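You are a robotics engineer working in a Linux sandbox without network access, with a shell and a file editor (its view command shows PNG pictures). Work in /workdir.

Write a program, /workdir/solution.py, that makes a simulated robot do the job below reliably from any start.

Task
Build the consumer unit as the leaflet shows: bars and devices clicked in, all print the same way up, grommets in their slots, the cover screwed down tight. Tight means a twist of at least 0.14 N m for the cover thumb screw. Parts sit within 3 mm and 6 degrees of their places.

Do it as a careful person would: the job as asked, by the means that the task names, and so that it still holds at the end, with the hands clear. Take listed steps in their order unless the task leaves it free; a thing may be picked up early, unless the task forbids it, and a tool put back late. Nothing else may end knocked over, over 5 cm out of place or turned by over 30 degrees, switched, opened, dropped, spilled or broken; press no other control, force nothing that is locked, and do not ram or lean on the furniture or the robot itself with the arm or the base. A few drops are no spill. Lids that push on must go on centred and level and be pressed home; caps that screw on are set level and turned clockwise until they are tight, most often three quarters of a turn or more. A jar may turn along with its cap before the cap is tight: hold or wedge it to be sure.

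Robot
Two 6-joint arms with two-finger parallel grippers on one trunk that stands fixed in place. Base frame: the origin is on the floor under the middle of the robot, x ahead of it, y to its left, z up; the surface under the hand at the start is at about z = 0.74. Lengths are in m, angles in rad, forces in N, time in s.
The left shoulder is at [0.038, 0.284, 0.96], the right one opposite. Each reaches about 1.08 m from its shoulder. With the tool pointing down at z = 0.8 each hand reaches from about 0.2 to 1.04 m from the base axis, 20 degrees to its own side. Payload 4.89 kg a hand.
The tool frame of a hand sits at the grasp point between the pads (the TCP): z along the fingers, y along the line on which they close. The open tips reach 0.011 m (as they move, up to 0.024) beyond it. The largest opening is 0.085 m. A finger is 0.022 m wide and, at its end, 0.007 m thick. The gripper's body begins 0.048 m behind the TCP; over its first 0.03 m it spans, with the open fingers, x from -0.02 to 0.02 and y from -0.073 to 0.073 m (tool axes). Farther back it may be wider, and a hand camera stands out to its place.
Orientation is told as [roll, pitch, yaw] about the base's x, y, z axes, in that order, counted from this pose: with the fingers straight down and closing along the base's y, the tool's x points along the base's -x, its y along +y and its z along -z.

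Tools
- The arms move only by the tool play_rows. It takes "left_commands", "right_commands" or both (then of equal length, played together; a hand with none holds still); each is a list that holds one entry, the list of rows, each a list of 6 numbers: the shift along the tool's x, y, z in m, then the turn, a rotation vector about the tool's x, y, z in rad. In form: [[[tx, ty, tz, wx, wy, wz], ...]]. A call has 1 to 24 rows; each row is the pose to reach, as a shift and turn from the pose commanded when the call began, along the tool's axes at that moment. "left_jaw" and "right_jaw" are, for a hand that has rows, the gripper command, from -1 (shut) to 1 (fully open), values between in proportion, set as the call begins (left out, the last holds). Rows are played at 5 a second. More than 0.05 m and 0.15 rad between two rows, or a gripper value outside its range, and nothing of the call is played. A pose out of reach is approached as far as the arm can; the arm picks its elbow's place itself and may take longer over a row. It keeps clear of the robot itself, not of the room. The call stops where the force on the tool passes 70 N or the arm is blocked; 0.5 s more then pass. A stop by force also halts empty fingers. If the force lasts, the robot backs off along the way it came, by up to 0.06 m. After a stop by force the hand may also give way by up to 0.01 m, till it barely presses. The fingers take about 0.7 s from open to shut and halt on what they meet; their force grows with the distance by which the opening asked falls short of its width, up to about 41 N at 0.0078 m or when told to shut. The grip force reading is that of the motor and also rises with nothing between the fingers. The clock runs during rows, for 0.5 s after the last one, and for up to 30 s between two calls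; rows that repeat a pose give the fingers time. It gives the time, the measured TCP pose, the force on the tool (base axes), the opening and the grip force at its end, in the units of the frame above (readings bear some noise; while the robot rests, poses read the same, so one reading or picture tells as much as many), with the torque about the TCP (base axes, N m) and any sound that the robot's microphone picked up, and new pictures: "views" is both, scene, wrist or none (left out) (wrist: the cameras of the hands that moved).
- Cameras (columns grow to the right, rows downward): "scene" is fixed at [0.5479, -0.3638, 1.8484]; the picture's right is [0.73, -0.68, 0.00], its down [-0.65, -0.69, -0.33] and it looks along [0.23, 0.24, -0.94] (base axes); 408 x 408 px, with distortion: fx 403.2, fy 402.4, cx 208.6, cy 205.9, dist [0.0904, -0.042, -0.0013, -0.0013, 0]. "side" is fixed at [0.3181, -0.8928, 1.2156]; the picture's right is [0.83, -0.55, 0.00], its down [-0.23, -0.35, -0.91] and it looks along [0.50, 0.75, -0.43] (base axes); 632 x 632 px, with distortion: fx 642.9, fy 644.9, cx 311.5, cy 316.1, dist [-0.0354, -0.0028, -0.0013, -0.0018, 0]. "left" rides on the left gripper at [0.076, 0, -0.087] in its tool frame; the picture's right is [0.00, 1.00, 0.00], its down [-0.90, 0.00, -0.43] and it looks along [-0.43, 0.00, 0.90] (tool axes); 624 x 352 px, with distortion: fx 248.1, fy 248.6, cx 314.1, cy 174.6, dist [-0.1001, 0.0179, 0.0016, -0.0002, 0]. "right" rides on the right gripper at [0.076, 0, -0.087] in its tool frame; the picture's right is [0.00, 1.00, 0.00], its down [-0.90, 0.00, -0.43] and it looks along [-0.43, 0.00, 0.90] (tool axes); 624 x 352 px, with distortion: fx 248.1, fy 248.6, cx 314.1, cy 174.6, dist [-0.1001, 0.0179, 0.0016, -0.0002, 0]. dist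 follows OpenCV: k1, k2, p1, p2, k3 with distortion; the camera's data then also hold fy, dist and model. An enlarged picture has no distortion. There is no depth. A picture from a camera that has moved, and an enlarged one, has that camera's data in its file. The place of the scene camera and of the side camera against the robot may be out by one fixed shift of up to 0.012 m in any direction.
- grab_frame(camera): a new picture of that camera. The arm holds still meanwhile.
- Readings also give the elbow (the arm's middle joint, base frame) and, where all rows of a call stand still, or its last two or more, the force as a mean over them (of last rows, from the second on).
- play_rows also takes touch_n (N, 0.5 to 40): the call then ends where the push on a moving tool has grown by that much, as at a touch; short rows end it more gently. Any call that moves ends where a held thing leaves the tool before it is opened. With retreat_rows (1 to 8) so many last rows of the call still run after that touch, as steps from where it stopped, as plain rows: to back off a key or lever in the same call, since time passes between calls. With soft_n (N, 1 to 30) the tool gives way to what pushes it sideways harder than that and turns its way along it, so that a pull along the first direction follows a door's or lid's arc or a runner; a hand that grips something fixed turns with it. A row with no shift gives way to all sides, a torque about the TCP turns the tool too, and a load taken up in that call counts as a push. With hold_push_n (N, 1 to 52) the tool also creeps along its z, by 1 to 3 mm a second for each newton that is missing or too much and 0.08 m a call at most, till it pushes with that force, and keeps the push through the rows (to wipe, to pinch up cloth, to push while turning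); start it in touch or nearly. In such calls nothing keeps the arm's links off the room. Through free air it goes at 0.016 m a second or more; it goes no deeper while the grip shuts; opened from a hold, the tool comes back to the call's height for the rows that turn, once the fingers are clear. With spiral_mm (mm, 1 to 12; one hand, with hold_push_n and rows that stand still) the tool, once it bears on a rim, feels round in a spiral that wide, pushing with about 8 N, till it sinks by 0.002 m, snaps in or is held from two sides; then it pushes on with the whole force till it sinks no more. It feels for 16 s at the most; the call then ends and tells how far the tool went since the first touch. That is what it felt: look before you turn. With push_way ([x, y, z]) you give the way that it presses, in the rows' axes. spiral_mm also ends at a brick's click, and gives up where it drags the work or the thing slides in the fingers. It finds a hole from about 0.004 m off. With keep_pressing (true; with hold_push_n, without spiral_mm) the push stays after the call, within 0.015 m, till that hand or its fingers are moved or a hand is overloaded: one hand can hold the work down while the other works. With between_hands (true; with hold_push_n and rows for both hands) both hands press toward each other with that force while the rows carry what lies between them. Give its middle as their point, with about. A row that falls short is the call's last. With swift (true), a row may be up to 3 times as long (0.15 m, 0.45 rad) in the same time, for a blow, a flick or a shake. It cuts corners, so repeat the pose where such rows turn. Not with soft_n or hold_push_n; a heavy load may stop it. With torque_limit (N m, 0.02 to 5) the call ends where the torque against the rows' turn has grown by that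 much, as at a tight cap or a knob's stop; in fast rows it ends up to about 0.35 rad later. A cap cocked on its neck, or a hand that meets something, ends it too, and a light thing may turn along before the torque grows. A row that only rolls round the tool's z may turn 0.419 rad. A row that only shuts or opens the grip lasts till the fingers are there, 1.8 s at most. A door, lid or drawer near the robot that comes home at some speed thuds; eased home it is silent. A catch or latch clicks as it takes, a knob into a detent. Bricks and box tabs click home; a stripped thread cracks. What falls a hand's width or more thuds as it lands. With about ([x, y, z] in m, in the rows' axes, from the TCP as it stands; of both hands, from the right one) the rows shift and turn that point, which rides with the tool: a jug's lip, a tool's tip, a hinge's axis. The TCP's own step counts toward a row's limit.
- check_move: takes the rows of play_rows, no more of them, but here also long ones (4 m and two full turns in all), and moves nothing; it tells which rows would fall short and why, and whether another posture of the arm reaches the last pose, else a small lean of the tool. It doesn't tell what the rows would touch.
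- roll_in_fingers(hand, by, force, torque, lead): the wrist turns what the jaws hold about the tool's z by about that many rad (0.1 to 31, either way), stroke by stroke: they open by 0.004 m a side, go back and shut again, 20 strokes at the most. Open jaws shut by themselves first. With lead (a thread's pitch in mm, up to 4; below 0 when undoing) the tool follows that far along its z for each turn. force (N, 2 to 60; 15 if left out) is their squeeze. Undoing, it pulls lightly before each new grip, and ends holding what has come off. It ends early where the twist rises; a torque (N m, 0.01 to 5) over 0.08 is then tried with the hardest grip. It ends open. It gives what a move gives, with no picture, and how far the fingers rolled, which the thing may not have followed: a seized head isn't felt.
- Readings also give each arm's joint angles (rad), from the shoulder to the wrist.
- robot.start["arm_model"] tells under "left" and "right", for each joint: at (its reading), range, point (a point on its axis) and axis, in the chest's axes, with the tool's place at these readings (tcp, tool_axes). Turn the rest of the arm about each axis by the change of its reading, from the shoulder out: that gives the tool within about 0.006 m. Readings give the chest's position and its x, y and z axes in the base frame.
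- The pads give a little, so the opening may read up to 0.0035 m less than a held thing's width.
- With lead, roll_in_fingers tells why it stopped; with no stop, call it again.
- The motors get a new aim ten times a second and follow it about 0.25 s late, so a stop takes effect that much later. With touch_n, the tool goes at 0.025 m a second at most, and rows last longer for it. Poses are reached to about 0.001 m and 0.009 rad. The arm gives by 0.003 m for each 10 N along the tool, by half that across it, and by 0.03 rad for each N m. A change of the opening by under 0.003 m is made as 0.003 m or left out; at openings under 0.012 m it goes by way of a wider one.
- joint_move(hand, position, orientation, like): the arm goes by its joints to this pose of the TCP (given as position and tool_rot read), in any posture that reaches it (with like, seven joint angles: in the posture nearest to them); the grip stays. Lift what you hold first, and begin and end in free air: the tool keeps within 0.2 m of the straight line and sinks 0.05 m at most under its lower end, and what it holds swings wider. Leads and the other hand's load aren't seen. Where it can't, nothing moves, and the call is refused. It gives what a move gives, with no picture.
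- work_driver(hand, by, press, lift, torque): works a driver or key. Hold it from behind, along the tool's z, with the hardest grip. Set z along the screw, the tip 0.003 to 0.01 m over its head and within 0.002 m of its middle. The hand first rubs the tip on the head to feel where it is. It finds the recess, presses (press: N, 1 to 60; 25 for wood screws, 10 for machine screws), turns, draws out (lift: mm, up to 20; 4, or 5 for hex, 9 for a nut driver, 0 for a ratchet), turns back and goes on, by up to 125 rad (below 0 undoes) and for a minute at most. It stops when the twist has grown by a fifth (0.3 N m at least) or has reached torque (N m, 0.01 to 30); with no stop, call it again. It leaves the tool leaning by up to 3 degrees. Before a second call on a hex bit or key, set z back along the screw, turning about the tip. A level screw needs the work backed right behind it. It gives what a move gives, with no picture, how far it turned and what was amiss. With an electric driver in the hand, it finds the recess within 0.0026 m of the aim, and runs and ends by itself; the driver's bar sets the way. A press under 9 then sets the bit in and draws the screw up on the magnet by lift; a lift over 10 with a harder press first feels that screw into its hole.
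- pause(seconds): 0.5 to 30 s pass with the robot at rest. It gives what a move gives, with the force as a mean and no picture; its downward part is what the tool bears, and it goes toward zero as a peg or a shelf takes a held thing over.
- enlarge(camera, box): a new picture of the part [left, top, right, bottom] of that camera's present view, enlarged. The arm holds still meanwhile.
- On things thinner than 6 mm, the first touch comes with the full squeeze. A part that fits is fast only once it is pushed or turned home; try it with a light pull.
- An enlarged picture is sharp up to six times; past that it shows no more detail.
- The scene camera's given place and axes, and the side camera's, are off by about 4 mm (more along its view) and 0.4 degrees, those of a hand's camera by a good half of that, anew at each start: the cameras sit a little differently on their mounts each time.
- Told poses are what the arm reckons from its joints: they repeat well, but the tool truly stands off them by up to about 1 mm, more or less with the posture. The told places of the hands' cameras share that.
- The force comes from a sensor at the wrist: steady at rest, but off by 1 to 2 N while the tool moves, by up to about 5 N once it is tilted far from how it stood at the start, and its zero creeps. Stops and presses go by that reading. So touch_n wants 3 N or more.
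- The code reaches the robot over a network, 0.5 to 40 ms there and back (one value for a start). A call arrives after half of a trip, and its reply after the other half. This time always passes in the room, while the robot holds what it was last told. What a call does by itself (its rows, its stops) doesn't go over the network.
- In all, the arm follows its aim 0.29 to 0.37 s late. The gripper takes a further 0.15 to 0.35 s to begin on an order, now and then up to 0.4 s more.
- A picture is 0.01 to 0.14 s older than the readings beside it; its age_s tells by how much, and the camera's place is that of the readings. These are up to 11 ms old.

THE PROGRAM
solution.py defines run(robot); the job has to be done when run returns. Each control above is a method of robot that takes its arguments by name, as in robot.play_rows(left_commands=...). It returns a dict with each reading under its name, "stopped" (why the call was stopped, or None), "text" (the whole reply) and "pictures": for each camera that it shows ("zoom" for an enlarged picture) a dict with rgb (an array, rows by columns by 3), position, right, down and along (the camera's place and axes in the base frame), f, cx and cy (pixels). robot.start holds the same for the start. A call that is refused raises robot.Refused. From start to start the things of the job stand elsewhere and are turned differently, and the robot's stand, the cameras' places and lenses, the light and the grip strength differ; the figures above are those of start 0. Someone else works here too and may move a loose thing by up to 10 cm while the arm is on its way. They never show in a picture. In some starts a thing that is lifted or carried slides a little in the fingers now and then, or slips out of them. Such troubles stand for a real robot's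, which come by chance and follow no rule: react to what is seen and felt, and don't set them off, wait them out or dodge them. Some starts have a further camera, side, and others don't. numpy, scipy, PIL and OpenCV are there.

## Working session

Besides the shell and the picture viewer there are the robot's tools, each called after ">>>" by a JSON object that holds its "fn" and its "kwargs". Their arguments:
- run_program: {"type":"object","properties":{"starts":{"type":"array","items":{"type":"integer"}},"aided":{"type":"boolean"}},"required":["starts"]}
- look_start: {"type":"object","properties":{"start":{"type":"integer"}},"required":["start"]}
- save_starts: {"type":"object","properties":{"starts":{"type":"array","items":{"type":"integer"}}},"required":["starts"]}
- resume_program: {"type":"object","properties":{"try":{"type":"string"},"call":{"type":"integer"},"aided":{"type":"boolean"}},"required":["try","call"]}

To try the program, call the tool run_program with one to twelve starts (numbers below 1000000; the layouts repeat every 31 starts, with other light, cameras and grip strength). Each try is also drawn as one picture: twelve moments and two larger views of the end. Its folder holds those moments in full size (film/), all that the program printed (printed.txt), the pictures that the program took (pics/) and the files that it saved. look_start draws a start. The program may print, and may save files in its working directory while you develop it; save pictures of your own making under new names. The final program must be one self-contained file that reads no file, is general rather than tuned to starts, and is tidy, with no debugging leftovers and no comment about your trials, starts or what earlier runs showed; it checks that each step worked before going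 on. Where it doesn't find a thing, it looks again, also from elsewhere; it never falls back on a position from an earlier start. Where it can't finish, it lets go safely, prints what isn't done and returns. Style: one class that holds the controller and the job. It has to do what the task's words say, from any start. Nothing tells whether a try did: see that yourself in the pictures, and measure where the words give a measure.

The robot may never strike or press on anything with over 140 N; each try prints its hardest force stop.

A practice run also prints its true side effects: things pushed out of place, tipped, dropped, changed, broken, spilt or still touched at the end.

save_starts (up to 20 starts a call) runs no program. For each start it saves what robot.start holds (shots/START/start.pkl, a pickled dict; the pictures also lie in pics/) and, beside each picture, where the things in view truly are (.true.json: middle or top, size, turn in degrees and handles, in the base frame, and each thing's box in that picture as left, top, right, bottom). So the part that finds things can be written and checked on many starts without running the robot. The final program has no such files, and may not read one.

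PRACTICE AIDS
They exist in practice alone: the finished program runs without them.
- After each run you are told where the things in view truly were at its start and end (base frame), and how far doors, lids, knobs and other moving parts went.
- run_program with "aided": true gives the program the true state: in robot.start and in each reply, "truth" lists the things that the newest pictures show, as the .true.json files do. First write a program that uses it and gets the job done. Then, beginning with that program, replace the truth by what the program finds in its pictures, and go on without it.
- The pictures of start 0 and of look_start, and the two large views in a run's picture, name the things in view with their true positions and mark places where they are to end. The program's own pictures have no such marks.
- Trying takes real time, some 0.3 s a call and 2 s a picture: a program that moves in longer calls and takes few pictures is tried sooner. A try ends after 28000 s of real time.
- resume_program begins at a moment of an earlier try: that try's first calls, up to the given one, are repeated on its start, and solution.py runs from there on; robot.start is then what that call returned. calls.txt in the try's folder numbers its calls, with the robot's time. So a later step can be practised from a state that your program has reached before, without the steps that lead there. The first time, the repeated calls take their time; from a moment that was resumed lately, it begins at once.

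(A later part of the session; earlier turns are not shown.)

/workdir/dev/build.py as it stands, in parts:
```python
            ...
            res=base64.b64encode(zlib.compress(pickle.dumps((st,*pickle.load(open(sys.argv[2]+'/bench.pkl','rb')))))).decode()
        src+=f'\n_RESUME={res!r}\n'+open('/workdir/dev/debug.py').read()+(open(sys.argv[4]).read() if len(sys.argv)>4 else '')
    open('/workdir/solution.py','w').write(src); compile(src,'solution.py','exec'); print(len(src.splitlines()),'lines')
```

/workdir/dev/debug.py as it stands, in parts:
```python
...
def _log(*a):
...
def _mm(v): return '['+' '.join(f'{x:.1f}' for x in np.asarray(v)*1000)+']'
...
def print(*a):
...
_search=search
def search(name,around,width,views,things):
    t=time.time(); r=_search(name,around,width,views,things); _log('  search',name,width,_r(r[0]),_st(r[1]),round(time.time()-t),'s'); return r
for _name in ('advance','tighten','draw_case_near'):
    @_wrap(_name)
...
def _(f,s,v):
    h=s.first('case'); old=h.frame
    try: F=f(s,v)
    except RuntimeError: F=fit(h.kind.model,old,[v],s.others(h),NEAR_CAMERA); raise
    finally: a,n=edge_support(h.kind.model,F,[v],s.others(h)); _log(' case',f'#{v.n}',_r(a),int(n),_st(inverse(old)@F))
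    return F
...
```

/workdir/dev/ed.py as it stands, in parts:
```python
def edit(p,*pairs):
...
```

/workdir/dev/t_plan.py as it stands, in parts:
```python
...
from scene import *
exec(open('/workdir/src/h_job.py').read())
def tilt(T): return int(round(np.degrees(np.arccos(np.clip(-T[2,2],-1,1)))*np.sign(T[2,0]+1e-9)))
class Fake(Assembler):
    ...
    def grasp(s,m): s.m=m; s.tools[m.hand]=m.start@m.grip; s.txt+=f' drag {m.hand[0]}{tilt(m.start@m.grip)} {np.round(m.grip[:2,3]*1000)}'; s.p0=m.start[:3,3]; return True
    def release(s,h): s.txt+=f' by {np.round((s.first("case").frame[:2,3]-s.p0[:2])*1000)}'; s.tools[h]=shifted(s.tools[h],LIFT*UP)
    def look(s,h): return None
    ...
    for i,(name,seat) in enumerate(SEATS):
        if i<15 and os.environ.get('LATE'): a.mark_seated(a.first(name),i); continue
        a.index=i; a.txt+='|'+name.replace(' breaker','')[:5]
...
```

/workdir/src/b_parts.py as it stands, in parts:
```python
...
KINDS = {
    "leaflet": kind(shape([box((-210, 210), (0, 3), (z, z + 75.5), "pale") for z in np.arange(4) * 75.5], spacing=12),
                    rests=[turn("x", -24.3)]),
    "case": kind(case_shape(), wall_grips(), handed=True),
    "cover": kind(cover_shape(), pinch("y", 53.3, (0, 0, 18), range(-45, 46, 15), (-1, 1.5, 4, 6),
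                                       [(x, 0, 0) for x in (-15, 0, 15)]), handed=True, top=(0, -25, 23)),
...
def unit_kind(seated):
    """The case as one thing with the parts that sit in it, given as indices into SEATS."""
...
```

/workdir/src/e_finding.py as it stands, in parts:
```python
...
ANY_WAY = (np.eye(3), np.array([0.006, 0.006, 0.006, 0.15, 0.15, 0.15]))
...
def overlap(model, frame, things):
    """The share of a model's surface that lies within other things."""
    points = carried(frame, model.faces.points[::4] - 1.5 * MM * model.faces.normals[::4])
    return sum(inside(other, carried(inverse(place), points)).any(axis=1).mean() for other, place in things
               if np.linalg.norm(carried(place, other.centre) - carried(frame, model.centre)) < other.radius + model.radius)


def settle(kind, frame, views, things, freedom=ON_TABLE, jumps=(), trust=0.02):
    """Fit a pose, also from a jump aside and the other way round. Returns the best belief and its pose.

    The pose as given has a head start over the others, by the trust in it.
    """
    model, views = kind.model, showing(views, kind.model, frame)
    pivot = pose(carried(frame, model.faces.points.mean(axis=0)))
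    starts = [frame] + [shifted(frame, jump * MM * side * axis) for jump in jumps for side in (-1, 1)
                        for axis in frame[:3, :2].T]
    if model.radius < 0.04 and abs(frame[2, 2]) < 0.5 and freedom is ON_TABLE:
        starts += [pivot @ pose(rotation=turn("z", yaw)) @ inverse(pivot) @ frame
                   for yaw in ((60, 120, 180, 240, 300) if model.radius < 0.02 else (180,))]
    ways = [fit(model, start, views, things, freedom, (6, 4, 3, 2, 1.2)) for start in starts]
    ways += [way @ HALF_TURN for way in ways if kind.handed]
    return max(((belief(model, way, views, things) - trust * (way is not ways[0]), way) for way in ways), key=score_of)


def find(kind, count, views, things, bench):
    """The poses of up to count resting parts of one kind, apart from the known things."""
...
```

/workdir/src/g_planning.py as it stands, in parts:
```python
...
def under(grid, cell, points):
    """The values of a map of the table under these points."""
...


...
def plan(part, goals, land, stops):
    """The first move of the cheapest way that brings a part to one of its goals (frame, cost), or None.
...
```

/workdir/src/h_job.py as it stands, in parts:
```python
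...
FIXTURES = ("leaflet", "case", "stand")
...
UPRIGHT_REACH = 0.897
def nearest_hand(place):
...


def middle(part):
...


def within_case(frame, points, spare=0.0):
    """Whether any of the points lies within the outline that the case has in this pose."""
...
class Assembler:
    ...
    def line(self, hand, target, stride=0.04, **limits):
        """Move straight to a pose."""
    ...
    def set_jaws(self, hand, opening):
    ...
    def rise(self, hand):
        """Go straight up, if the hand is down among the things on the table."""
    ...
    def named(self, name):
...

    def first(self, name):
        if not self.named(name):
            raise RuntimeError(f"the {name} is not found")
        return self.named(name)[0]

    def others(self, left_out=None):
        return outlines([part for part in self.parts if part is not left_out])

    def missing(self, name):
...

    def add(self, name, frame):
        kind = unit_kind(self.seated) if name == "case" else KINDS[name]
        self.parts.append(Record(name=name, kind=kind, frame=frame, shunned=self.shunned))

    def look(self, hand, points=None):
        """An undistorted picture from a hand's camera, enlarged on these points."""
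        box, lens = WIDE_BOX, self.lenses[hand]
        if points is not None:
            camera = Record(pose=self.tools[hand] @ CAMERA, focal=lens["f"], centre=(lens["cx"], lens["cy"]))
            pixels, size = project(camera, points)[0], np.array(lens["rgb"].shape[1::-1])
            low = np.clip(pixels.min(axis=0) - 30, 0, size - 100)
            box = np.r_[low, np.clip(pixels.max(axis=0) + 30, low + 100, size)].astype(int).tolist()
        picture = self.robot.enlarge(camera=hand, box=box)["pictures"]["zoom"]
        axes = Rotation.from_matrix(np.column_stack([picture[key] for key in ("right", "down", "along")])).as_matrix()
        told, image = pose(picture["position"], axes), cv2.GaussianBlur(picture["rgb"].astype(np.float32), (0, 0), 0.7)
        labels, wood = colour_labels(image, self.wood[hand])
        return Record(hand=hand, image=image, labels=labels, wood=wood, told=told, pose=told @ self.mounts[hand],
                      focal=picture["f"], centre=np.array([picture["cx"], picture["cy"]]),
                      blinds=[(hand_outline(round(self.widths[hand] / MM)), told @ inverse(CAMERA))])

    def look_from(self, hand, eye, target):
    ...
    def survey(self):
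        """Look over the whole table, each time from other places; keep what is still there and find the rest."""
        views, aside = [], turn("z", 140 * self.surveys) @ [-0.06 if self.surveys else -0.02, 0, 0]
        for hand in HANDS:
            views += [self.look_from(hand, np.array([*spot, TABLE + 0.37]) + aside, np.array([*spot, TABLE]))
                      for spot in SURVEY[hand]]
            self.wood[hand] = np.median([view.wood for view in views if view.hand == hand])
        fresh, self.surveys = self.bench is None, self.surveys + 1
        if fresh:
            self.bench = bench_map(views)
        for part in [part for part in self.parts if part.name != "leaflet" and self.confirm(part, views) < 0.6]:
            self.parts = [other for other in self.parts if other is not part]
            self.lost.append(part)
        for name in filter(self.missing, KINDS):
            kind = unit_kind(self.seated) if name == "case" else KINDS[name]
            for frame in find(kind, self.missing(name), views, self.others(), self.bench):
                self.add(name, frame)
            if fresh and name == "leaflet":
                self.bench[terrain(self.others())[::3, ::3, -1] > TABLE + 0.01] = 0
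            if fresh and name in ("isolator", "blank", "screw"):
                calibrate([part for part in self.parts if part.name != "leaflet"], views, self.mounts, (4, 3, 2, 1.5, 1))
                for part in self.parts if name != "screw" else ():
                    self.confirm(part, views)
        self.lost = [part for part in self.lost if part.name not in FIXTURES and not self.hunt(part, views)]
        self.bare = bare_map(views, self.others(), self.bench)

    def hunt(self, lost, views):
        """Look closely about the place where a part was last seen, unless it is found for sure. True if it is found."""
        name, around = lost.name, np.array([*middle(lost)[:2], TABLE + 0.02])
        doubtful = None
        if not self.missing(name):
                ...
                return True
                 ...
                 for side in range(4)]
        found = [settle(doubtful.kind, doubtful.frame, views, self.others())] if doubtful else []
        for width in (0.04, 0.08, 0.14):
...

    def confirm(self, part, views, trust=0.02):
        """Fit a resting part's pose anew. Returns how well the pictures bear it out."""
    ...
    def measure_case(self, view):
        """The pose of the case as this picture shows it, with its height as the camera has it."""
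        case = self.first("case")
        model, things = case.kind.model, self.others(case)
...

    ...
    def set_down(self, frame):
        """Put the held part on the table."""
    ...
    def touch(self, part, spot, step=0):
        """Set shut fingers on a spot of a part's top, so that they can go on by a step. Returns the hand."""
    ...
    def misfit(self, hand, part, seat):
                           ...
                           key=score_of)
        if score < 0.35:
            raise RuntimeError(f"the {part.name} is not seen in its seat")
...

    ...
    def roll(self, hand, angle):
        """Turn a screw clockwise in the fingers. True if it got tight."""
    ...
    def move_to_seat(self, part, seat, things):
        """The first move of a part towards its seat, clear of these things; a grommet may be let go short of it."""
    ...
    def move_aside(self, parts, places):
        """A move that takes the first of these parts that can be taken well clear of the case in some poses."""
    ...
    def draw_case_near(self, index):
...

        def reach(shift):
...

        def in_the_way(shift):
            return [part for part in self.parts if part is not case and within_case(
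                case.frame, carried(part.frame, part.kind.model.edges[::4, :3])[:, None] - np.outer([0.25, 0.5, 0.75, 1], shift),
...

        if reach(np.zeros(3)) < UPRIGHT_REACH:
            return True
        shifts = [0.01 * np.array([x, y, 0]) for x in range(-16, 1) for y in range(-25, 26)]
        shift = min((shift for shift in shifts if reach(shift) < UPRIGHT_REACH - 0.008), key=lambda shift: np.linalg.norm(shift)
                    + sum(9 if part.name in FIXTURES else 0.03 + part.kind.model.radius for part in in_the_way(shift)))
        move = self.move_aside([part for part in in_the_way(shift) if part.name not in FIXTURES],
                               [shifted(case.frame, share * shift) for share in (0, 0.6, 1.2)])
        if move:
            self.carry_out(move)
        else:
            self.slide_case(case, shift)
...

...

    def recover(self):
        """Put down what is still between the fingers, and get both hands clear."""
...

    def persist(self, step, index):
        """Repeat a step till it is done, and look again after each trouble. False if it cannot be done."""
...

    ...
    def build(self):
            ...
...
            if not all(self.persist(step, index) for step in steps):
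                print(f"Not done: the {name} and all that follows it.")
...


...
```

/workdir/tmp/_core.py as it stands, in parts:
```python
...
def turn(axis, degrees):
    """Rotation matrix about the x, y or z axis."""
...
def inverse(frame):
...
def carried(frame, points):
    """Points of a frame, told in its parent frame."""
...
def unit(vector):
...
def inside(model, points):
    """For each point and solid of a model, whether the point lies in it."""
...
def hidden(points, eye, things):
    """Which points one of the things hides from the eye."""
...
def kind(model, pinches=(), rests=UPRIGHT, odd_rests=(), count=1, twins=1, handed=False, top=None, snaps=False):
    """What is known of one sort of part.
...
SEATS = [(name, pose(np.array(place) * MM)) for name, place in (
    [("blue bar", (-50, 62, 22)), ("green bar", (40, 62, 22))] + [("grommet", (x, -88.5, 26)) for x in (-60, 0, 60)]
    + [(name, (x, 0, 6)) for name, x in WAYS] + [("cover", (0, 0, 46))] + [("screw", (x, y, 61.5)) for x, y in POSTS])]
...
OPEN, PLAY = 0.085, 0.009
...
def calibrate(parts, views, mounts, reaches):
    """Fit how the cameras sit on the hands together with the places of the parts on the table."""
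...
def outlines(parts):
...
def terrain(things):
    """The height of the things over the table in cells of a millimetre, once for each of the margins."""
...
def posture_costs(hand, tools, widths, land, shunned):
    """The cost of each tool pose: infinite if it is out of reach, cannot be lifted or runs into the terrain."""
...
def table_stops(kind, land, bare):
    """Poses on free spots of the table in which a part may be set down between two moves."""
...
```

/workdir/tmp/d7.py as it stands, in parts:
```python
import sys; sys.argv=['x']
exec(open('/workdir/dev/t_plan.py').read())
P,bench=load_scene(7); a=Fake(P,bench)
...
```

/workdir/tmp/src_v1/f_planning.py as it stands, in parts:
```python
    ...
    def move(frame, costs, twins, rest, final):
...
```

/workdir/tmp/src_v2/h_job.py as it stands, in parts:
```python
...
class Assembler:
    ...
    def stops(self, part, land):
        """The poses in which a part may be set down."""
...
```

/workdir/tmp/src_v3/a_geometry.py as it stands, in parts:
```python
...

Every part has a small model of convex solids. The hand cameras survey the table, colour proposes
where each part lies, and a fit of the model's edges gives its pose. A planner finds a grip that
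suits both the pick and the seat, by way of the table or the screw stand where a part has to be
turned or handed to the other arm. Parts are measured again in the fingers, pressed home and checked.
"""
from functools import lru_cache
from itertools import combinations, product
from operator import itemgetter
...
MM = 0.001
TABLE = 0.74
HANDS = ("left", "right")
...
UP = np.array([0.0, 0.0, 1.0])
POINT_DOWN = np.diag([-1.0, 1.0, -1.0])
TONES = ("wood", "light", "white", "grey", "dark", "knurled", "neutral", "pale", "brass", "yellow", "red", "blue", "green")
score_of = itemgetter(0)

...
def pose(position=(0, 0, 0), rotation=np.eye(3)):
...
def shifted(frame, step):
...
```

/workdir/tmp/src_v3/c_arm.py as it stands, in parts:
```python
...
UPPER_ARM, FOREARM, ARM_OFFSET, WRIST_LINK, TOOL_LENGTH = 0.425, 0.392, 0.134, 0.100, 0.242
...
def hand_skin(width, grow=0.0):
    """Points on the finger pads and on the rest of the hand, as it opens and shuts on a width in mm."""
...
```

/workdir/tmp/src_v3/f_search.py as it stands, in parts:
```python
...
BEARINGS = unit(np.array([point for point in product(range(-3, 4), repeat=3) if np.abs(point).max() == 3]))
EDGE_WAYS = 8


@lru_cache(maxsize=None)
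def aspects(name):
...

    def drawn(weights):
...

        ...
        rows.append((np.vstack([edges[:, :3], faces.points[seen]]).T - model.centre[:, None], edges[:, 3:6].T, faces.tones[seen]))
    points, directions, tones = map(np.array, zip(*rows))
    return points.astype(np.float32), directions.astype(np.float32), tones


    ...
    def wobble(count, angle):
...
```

View /workdir/tmp/a.png

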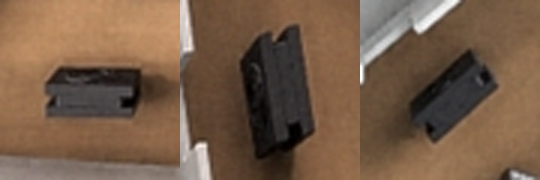

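```bash
cd /workdir; cp -r src tmp/src_v4; python3 - <<'E'
import sys,re; sys.path.insert(0,'dev')
from ed import edit
edit('src/a_geometry.py',(('Every part has a small model','"""\nfrom functools'),
'''Every part has a small model of convex solids. The hand cameras survey the table, colour proposes
where each part lies, and a fit of the model's edges gives its pose. A planner finds a grip that
suits both the pick and the seat, by way of the table where a part has to be turned or handed to
the other arm. Each part is measured again in the fingers, pressed home and checked in its seat.
The case is slid to where an upright hand reaches both posts; then the cover goes on and each
thumb screw is turned till the twist shows that it is tight.
'''),
('''TONES = ("wood", "light", "white", "grey", "dark", "knurled", "neutral", "pale", "brass", "yellow", "red", "blue", "green")''',
'''TONES = ("wood", "light", "white", "grey", "dark", "knurled", "neutral", "pale", "brass",
         "yellow", "red", "blue", "green")'''))
edit('src/h_job.py',
(('    def first(self, name):','    def others('),
'''    def found(self, name):
        """The parts of this name, of which there has to be one."""
        if not self.named(name):
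            raise RuntimeError(f"the {name} is not found")
        return self.named(name)

    @property
    def case(self):
        return self.found("case")[0]

'''),
('self.first("case")','self.case'),
(('    def recover(self):','    def persist('),
'''    def put_back(self):
        """Set what is still between the fingers down on the free spot that is easiest to reach."""
        move, self.held = self.held, None
        hand, part = move.hand, move.part
        self.set_jaws(hand, 0.0)
        if self.widths[hand] < 4 * MM:
            return
        self.held, move.width = move, self.widths[hand]
        self.line(hand, shifted(self.tools[hand], max(TABLE + 0.13 - middle(part)[2], 0) * UP), 0.02)
        land = terrain(self.others(part))
        frames = np.vstack([table_stops(part.kind, land, self.bare), move.start[None]])
        frames = (frames[:, None] @ part.kind.twins).reshape(-1, 4, 4)
        costs = posture_costs(hand, frames @ move.grip, np.full(len(frames), move.width), land, [])
        self.set_down(frames[costs.argmin()] if costs.min() < np.inf else move.start)

    def recover(self):
        """Get both hands empty and clear."""
        for _ in range(3):
            try:
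                if self.held:
                    self.put_back()
            except RuntimeError as trouble:
                print(f"Trying again: {trouble}.")
        self.held = None
        for hand in HANDS:
            self.set_jaws(hand, self.widths[hand] + PLAY)
            self.rise(hand)

'''),
('''        (name, seat), case = SEATS[index], self.case
        self.first(name)
        for part in self.named(name):
''','''        (name, seat), case = SEATS[index], self.case
        for part in self.found(name):
'''))
edit('dev/debug.py',("s.first('case')","s.case"))
edit('dev/t_plan.py',('s.first("case")','s.case'),('a.first(name)','a.found(name)[0]'))
E
cat src/*.py | awk 'length>120' | wc -l; for f in src/*.py; do awk -v f=$f 'length>120{print substr(f,5,1) FNR": "$0}' $f; done
```

```text
30
b46:     terminals = [drum(x, y, [(46, 3.8), (46.2, 3.8)], "pale", 10) for x in np.arange(8.75 - half, half, 18) for y in (-31, 31)]
b120:     marks = [drum(s * x, 0, [(18, 3.6), (18.2, 3.6)], tone, 12) for s in (-1, 1) for x, tone in ((25, "dark"), (44, "pale"))]
c43:     elbow = np.arccos(np.clip((far ** 2 + high ** 2 - UPPER_ARM ** 2 - FOREARM ** 2) / (2 * UPPER_ARM * FOREARM), -1, 1))
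c80:                            box((-54, 75), (-14, 14), (-125, -85), "dark"), drum(0, 0, [(-200, 42), (-96, 38)], "dark", 12)]
e4: CHROMA = [("red", 0.62, 0.04), ("yellow", 0.17, 0.55), ("yellow", 0.0, 0.3), ("blue", -0.18, -0.4), ("green", -0.33, 0.42)]
e183:                if np.linalg.norm(carried(place, other.centre) - carried(frame, model.centre)) < other.radius + model.radius)
f20:         edges = edges[drawn(outline * ~hidden(edges[:, :3], eye, itself) * np.linalg.norm(np.cross(rays, edges[:, 3:6]), axis=1))]
f21:         seen = drawn((unit(eye - faces.points) * faces.normals).sum(axis=1).clip(0) * ~hidden(faces.points, eye, itself))
f22:         rows.append((np.vstack([edges[:, :3], faces.points[seen]]).T - model.centre[:, None], edges[:, 3:6].T, faces.tones[seen]))
f41:     edges = free * np.tanh((slopes - 2 * np.roll(slopes, EDGE_WAYS // 2, axis=0)).clip(0) / (12 + 0.2 * image.mean(axis=2)))
f63:     ways = np.rint(np.arctan2(dy - y[:, :count] * dz, dx - x[:, :count] * dz) * EDGE_WAYS / np.pi).astype(int) % EDGE_WAYS
f65:                                0.6 * clue.colours.take(tones[bearing] * clue.depth.size + cells[:, count:])])).mean(axis=1)
f84:         heights = np.sort(under(land, MM, points) - points[..., 2], axis=1)[np.arange(count), -1 - rng.integers(0, 5, count)]
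f92:     for keep, blur in ((4000, 5), (4000, 4), (3000, 3), (2000, 3), (1000, 2), (500, 2), (200, 1), (100, 1), (40, 1), (12, 0)):
f102:             turns = np.vstack([turns, fresh[0], wobble(len(parents), 3 * MM * blur / max(model.radius, 0.03)) @ turns[parents] @ flips])
g10: JOINT_BALL = 0.066 * unit(np.array([(x, y, z) for x, y, z in product(range(-2, 3), range(-2, 3), (-2, -1, 0)) if x or y or z]))
g58:         if touch.sum() >= (3 if name == "screw" else 8) and not inside(model, carried(tool, np.vstack(hand_skin(round(width / MM) + 4, 2)))).any():
h4:           "right": [(0.65, -0.45), (0.65, -0.2), (0.84, -0.05), (0.84, -0.27), (0.84, -0.48), (0.98, -0.44), (0.98, -0.22)]}
h28:     return (np.abs(carried(inverse(frame), points)[..., :2]) < KINDS["case"].model.corners[-1, :2] + spare).all(axis=-1).any()
h192:                 calibrate([part for part in self.parts if part.name != "leaflet"], views, self.mounts, (4, 3, 2, 1.5, 1))
h203:             score, index = min((self.confirm(part, views), index) for index, part in enumerate(self.parts) if part.name == name)
h208:         views = [self.look_from(hand, around + turn("z", 90 * side + 35 * self.surveys) @ [0.09, 0, 0.22 + size], around)
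h368:         view = self.look(hand, carried(part.frame, model.corners + np.sign(model.corners - model.centre) * [0.03, 0.03, 0]))
h370:         score, frame = max((settle(part.kind, start, [view], self.others(part), ANY_WAY) for start in (part.frame, place)),
h434:             move = plan(part, [], land, lambda: stops[np.linalg.norm(stops[:, :2, 3] - middle(part)[:2], axis=1) > 0.06])
h478:         if not move and self.move_to_seat(wanted[0], seat, outlines(part for part in self.parts if part.name in FIXTURES)):
h496:                 case.frame, carried(part.frame, part.kind.model.edges[::4, :3])[:, None] - np.outer([0.25, 0.5, 0.75, 1], shift),
h502:         shift = min((shift for shift in shifts if reach(shift) < UPRIGHT_REACH - 0.008), key=lambda shift: np.linalg.norm(shift)
h515:         land = terrain(self.others(case) + [(KINDS[SEATS[index][0]].model, case.frame @ SEATS[index][1]) for index in self.seated])
h601:             steps = [self.take_stock] * (index == 0) + [self.draw_case_near] * (name == "cover") + [self.advance] + [self.tighten] * (name == "screw")
```

```bash
cd /workdir; python3 - <<'E'
import sys,re; sys.path.insert(0,'dev')
from ed import edit
edit('src/b_parts.py',
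('"pale", 10) for x in np.arange(8.75','"pale", 10)\n                 for x in np.arange(8.75'),
('tone, 12) for s in (-1, 1) for x, tone','tone, 12)\n             for s in (-1, 1) for x, tone'))
edit('src/c_arm.py',
('''    elbow = np.arccos(np.clip((far ** 2 + high ** 2 - UPPER_ARM ** 2 - FOREARM ** 2) / (2 * UPPER_ARM * FOREARM), -1, 1))
''','''    stretch = (far ** 2 + high ** 2 - UPPER_ARM ** 2 - FOREARM ** 2) / (2 * UPPER_ARM * FOREARM)
    elbow = np.arccos(np.clip(stretch, -1, 1))
'''),
('(-125, -85), "dark"), drum','(-125, -85), "dark"),\n                           drum'))
edit('src/e_finding.py',
('("yellow", 0.0, 0.3), ("blue"','("yellow", 0.0, 0.3),\n          ("blue"'),
(('    return sum(inside(other, carried(inverse(place), points))','\n\ndef settle'),
'''    centre = carried(frame, model.centre)
    return sum(inside(other, carried(inverse(place), points)).any(axis=1).mean() for other, place in things
               if np.linalg.norm(carried(place, other.centre) - centre) < other.radius + model.radius)
'''))
edit('src/f_search.py',
(('        edges = edges[drawn(outline','    points, directions, tones = map'),
'''        sidelong = np.linalg.norm(np.cross(rays, edges[:, 3:6]), axis=1)
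        edges = edges[drawn(outline * sidelong * ~hidden(edges[:, :3], eye, itself))]
        facing = (unit(eye - faces.points) * faces.normals).sum(axis=1).clip(0)
        seen = drawn(facing * ~hidden(faces.points, eye, itself))
        points = np.vstack([edges[:, :3], faces.points[seen]]) - model.centre
        rows.append((points.T, edges[:, 3:6].T, faces.tones[seen]))
'''),
('''    edges = free * np.tanh((slopes - 2 * np.roll(slopes, EDGE_WAYS // 2, axis=0)).clip(0) / (12 + 0.2 * image.mean(axis=2)))
''','''    slopes = (slopes - 2 * np.roll(slopes, EDGE_WAYS // 2, axis=0)).clip(0)
    edges = free * np.tanh(slopes / (12 + 0.2 * image.mean(axis=2)))
'''),
(('    ways = np.rint(np.arctan2(dy','\n\ndef search'),
'''    angles = np.arctan2(dy - y[:, :count] * dz, dx - x[:, :count] * dz)
    ways = np.rint(angles * EDGE_WAYS / np.pi).astype(int) % EDGE_WAYS
    on_edges = edges.take(ways * clue.depth.size + cells[:, :count])
    on_faces = clue.colours.take(tones[bearing] * clue.depth.size + cells[:, count:])
    return (shows * np.hstack([on_edges, 0.6 * on_faces])).mean(axis=1)
'''),
('''        heights = np.sort(under(land, MM, points) - points[..., 2], axis=1)[np.arange(count), -1 - rng.integers(0, 5, count)]
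        return turns, np.c_[spots[:, :2], heights]''','''        heights = np.sort(under(land, MM, points) - points[..., 2], axis=1)
        return turns, np.c_[spots[:, :2], heights[np.arange(count), -1 - rng.integers(0, 5, count)]]'''),
('in ((4000, 5), (4000, 4), (3000, 3), (2000, 3), (1000, 2), (500, 2), (200, 1), (100, 1), (40, 1), (12, 0)):','in SIFTING:'),
('EDGE_WAYS = 8\n','EDGE_WAYS = 8\nSIFTING = ((4000, 5), (4000, 4), (3000, 3), (2000, 3), (1000, 2), (500, 2), (200, 1), (100, 1), (40, 1), (12, 0))\n'),
('''            turns = np.vstack([turns, fresh[0], wobble(len(parents), 3 * MM * blur / max(model.radius, 0.03)) @ turns[parents] @ flips])
''','''            wobbles = wobble(len(parents), 3 * MM * blur / max(model.radius, 0.03))
            turns = np.vstack([turns, fresh[0], wobbles @ turns[parents] @ flips])
'''))
edit('src/g_planning.py',
('[(x, y, z) for x, y, z in product(range(-2, 3), range(-2, 3), (-2, -1, 0)) if x or y or z]','[way for way in product(range(-2, 3), range(-2, 3), (-2, -1, 0)) if any(way)]'),
('''        if touch.sum() >= (3 if name == "screw" else 8) and not inside(model, carried(tool, np.vstack(hand_skin(round(width / MM) + 4, 2)))).any():
''','''        if touch.sum() < (3 if name == "screw" else 8):
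            continue
        if not inside(model, carried(tool, np.vstack(hand_skin(round(width / MM) + 4, 2)))).any():
'''))
edit('src/h_job.py',
('(0.84, -0.48), (0.98, -0.44)','(0.84, -0.48),\n                    (0.98, -0.44)'),
('''    return (np.abs(carried(inverse(frame), points)[..., :2]) < KINDS["case"].model.corners[-1, :2] + spare).all(axis=-1).any()
''','''    halves = KINDS["case"].model.corners[-1, :2] + spare
    return (np.abs(carried(inverse(frame), points)[..., :2]) < halves).all(axis=-1).any()
'''),
(('        for part in [part for part in self.parts if part.name != "leaflet" and','        self.lost = [part for'),
'''        for part in [part for part in self.measured() if self.confirm(part, views) < 0.6]:
            self.forget(part)
            self.lost.append(part)
        for name in filter(self.missing, KINDS):
            for frame in find(self.kind_of(name), self.missing(name), views, self.others(), self.bench):
                self.add(name, frame)
            if fresh and name == "leaflet":
                self.bench[terrain(self.others())[::3, ::3, -1] > TABLE + 0.01] = 0
            if fresh and name in ("isolator", "blank", "screw"):
                calibrate(self.measured(), views, self.mounts, (4, 3, 2, 1.5, 1))
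                for part in self.parts if name != "screw" else ():
                    self.confirm(part, views)
'''),
(('    def add(self, name, frame):','    def look('),
'''    def measured(self):
        """The things whose models are true enough to measure by."""
        return [part for part in self.parts if part.name != "leaflet"]

    def kind_of(self, name):
        return unit_kind(self.seated) if name == "case" else KINDS[name]

    def add(self, name, frame):
        self.parts.append(Record(name=name, kind=self.kind_of(name), frame=frame, shunned=self.shunned))

    def forget(self, part):
        self.parts = [other for other in self.parts if other is not part]

'''),
('''        self.parts = [other for other in self.parts if other is not part]
        self.case.kind = unit_kind(self.seated)''','''        self.forget(part)
        self.case.kind = self.kind_of("case")'''),
(('            score, index = min((self.confirm(part, views), index)','        found = [settle(doubtful'),
'''            score, doubtful = min(((self.confirm(part, views), part) for part in self.named(name)), key=score_of)
            if score > 0.6 - 0.08 * (name == "screw"):
                return True
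            self.forget(doubtful)
        eyes = [around + turn("z", 90 * side + 35 * self.surveys) @ [0.09, 0, 0.22 + lost.kind.model.radius]
                for side in range(4)]
        views = [self.look_from(nearest_hand(around), eye, around) for eye in eyes]
'''),
(('        view = self.look(hand, carried(part.frame, model.corners + np.sign','        if score < 0.35'),
'''        around = model.corners + np.sign(model.corners - model.centre) * [0.03, 0.03, 0]
        view = self.look(hand, carried(part.frame, around))
        place = self.measure_case(view) @ seat
        fitted = [settle(part.kind, start, [view], self.others(part), ANY_WAY) for start in (part.frame, place)]
        score, frame = max(fitted, key=score_of)
'''),
('''            move = plan(part, [], land, lambda: stops[np.linalg.norm(stops[:, :2, 3] - middle(part)[:2], axis=1) > 0.06])
''','''            far = np.linalg.norm(stops[:, :2, 3] - middle(part)[:2], axis=1) > 0.06
            move = plan(part, [], land, lambda: stops[far])
'''),
('''        if not move and self.move_to_seat(wanted[0], seat, outlines(part for part in self.parts if part.name in FIXTURES)):
''','''        fixtures = outlines(part for part in self.parts if part.name in FIXTURES)
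        if not move and self.move_to_seat(wanted[0], seat, fixtures):
'''),
(('        def in_the_way(shift):','        move = self.move_aside([part for part in in_the_way'),
'''        def in_the_way(shift):
            sweep = np.outer([0.25, 0.5, 0.75, 1], shift)
            return [part for part in self.parts if part is not case and within_case(
                case.frame, carried(part.frame, part.kind.model.edges[::4, :3])[:, None] - sweep,
                0.06 if part.name == "screw" else 0.006)]

        def effort(shift):
            return np.linalg.norm(shift) + sum(9 if part.name in FIXTURES else 0.03 + part.kind.model.radius
                                               for part in in_the_way(shift))

        if reach(np.zeros(3)) < UPRIGHT_REACH:
            return True
        shifts = [0.01 * np.array([x, y, 0]) for x in range(-16, 1) for y in range(-25, 26)]
        shift = min((shift for shift in shifts if reach(shift) < UPRIGHT_REACH - 0.008), key=effort)
'''),
('''        land = terrain(self.others(case) + [(KINDS[SEATS[index][0]].model, case.frame @ SEATS[index][1]) for index in self.seated])
''','''        seats = [SEATS[index] for index in self.seated]
        land = terrain(self.others(case) + [(KINDS[name].model, case.frame @ seat) for name, seat in seats])
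'''),
(('            steps = [self.take_stock]','            if not all('),
'''            before = [self.take_stock] if index == 0 else [self.draw_case_near] if name == "cover" else []
            steps = before + [self.advance] + [self.tighten] * (name == "screw")
'''))
E
cat src/*.py | awk 'length>120'; cat >> dev/debug.py <<'E'
def _stress(a,p,always=()):
    import random
    f=a.follow; done={}
    def follow(hand,path,opening=None,**k):
        if a.held and len(path)>5 and not k and sys._getframe(1).f_code.co_name=='swing' and not a.unsure:
            name=a.held.part.name; key=(name,len(a.seated))
            if done.get(key,0)<2 and (random.random()<p or name in always and key not in done):
                done[key]=done.get(key,0)+1; cut=min(len(path)-1,random.randrange(1,int(len(path)*1.3)))
                f(hand,path[:cut]); _log('INJECT',name,cut,len(path),_mm(middle(a.held.part)))
                return f(hand,path[cut:cut+3]+[path[min(cut+2,len(path)-1)]]*2,a.widths[hand]+0.008)
        return f(hand,path,opening,**k)
    a.follow=follow; a.build()
import sys
E
echo "def _EXP(a): _stress(a,0.15,('cover','screw'))" > dev/stress.py; python3 dev/build.py dev - 0 dev/stress.py; (OMP_NUM_THREADS=1 python3 dev/t_survey.py 019_start31 > tmp/s1.txt 2>&1 &); python3 dev/t_plan.py 2 7 13 | cut -c1-600; sleep 20; cat tmp/s1.txt
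```

```text
1939 lines
2 29 route 5 |blue  l56[-30>60]12 l56[-15>-15]3|green r25[15>15]23 r56[-30>60]13 l56[-15>-15]3|gromm l12[0>0]2|gromm l12[0>0]2|gromm l12[0>0]2|isola r45[-30>60]8 l36[0>0]1|RCD l45[-15>75]9 l45[0>0]1|red r45[45>45]7|yello r45[45>45]6|blue l45[15>15]4|blue r45[30>30]5|green r45[30>30]5|green r45[30>30]5|blank r45[-30>60]8|blank r45[-30>60]8|cover l28[0>0]14!screw drag r30 [134. -44.] by [ -60. -110.] l53[0>0]6|screw l20[-45>45]17|screw l20[-45>45]17
7 13 route 4 |blue  l56[-30>60]12 l56[15>15]3|green r56[-30>60]12 r56[15>15]3|gromm l12[0>0]2|gromm r12[0>0]2|gromm r12[0>0]2|isola r46[0>0]10 r45[60>-30]5|RCD l45[60>-30]6|red r45[15>15]4|yello r45[15>15]4|blue r45[0>0]3|blue r45[0>0]3|green r45[0>0]3|green r45[0>0]3|blank r45[60>-30]6|blank r45[60>-30]6|cover r28[30>0]14!screw l20[0>0]9!screw drag l45 [-44.  88.] by [-30. -20.] l53[0>0]6|screw l20[-45>45]17|screw r20[-45>45]17
13 35 route 5 |blue  r25[0>0]20 r56[-30>60]11 l56[0>0]2|green l25[0>0]20 l56[-30>60]11 l56[0>0]2|gromm r12[30>30]4|gromm l12[0>0]11 r12[45>45]6|gromm l32[-15>-15]11s|isola l45[60>-30]6|RCD r45[-15>75]9 r45[0>0]1|red r45[15>15]4|yello r45[15>15]4|blue r45[15>15]4|blue r45[15>15]4|green l45[0>0]3|green r18[0>0]7 l45[0>0]3|blank r45[-30>60]11 l45[0>0]3|blank r46[0>0]11 l45[60>-30]6|cover drag l15 [-25.  88.] by [-20.  -0.] l53[0>0]6|screw r20[-45>45]17|screw l20[-45>45]18
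019_start31 42 missing [] [('screw', 0.77), ('screw', 0.75)]
```

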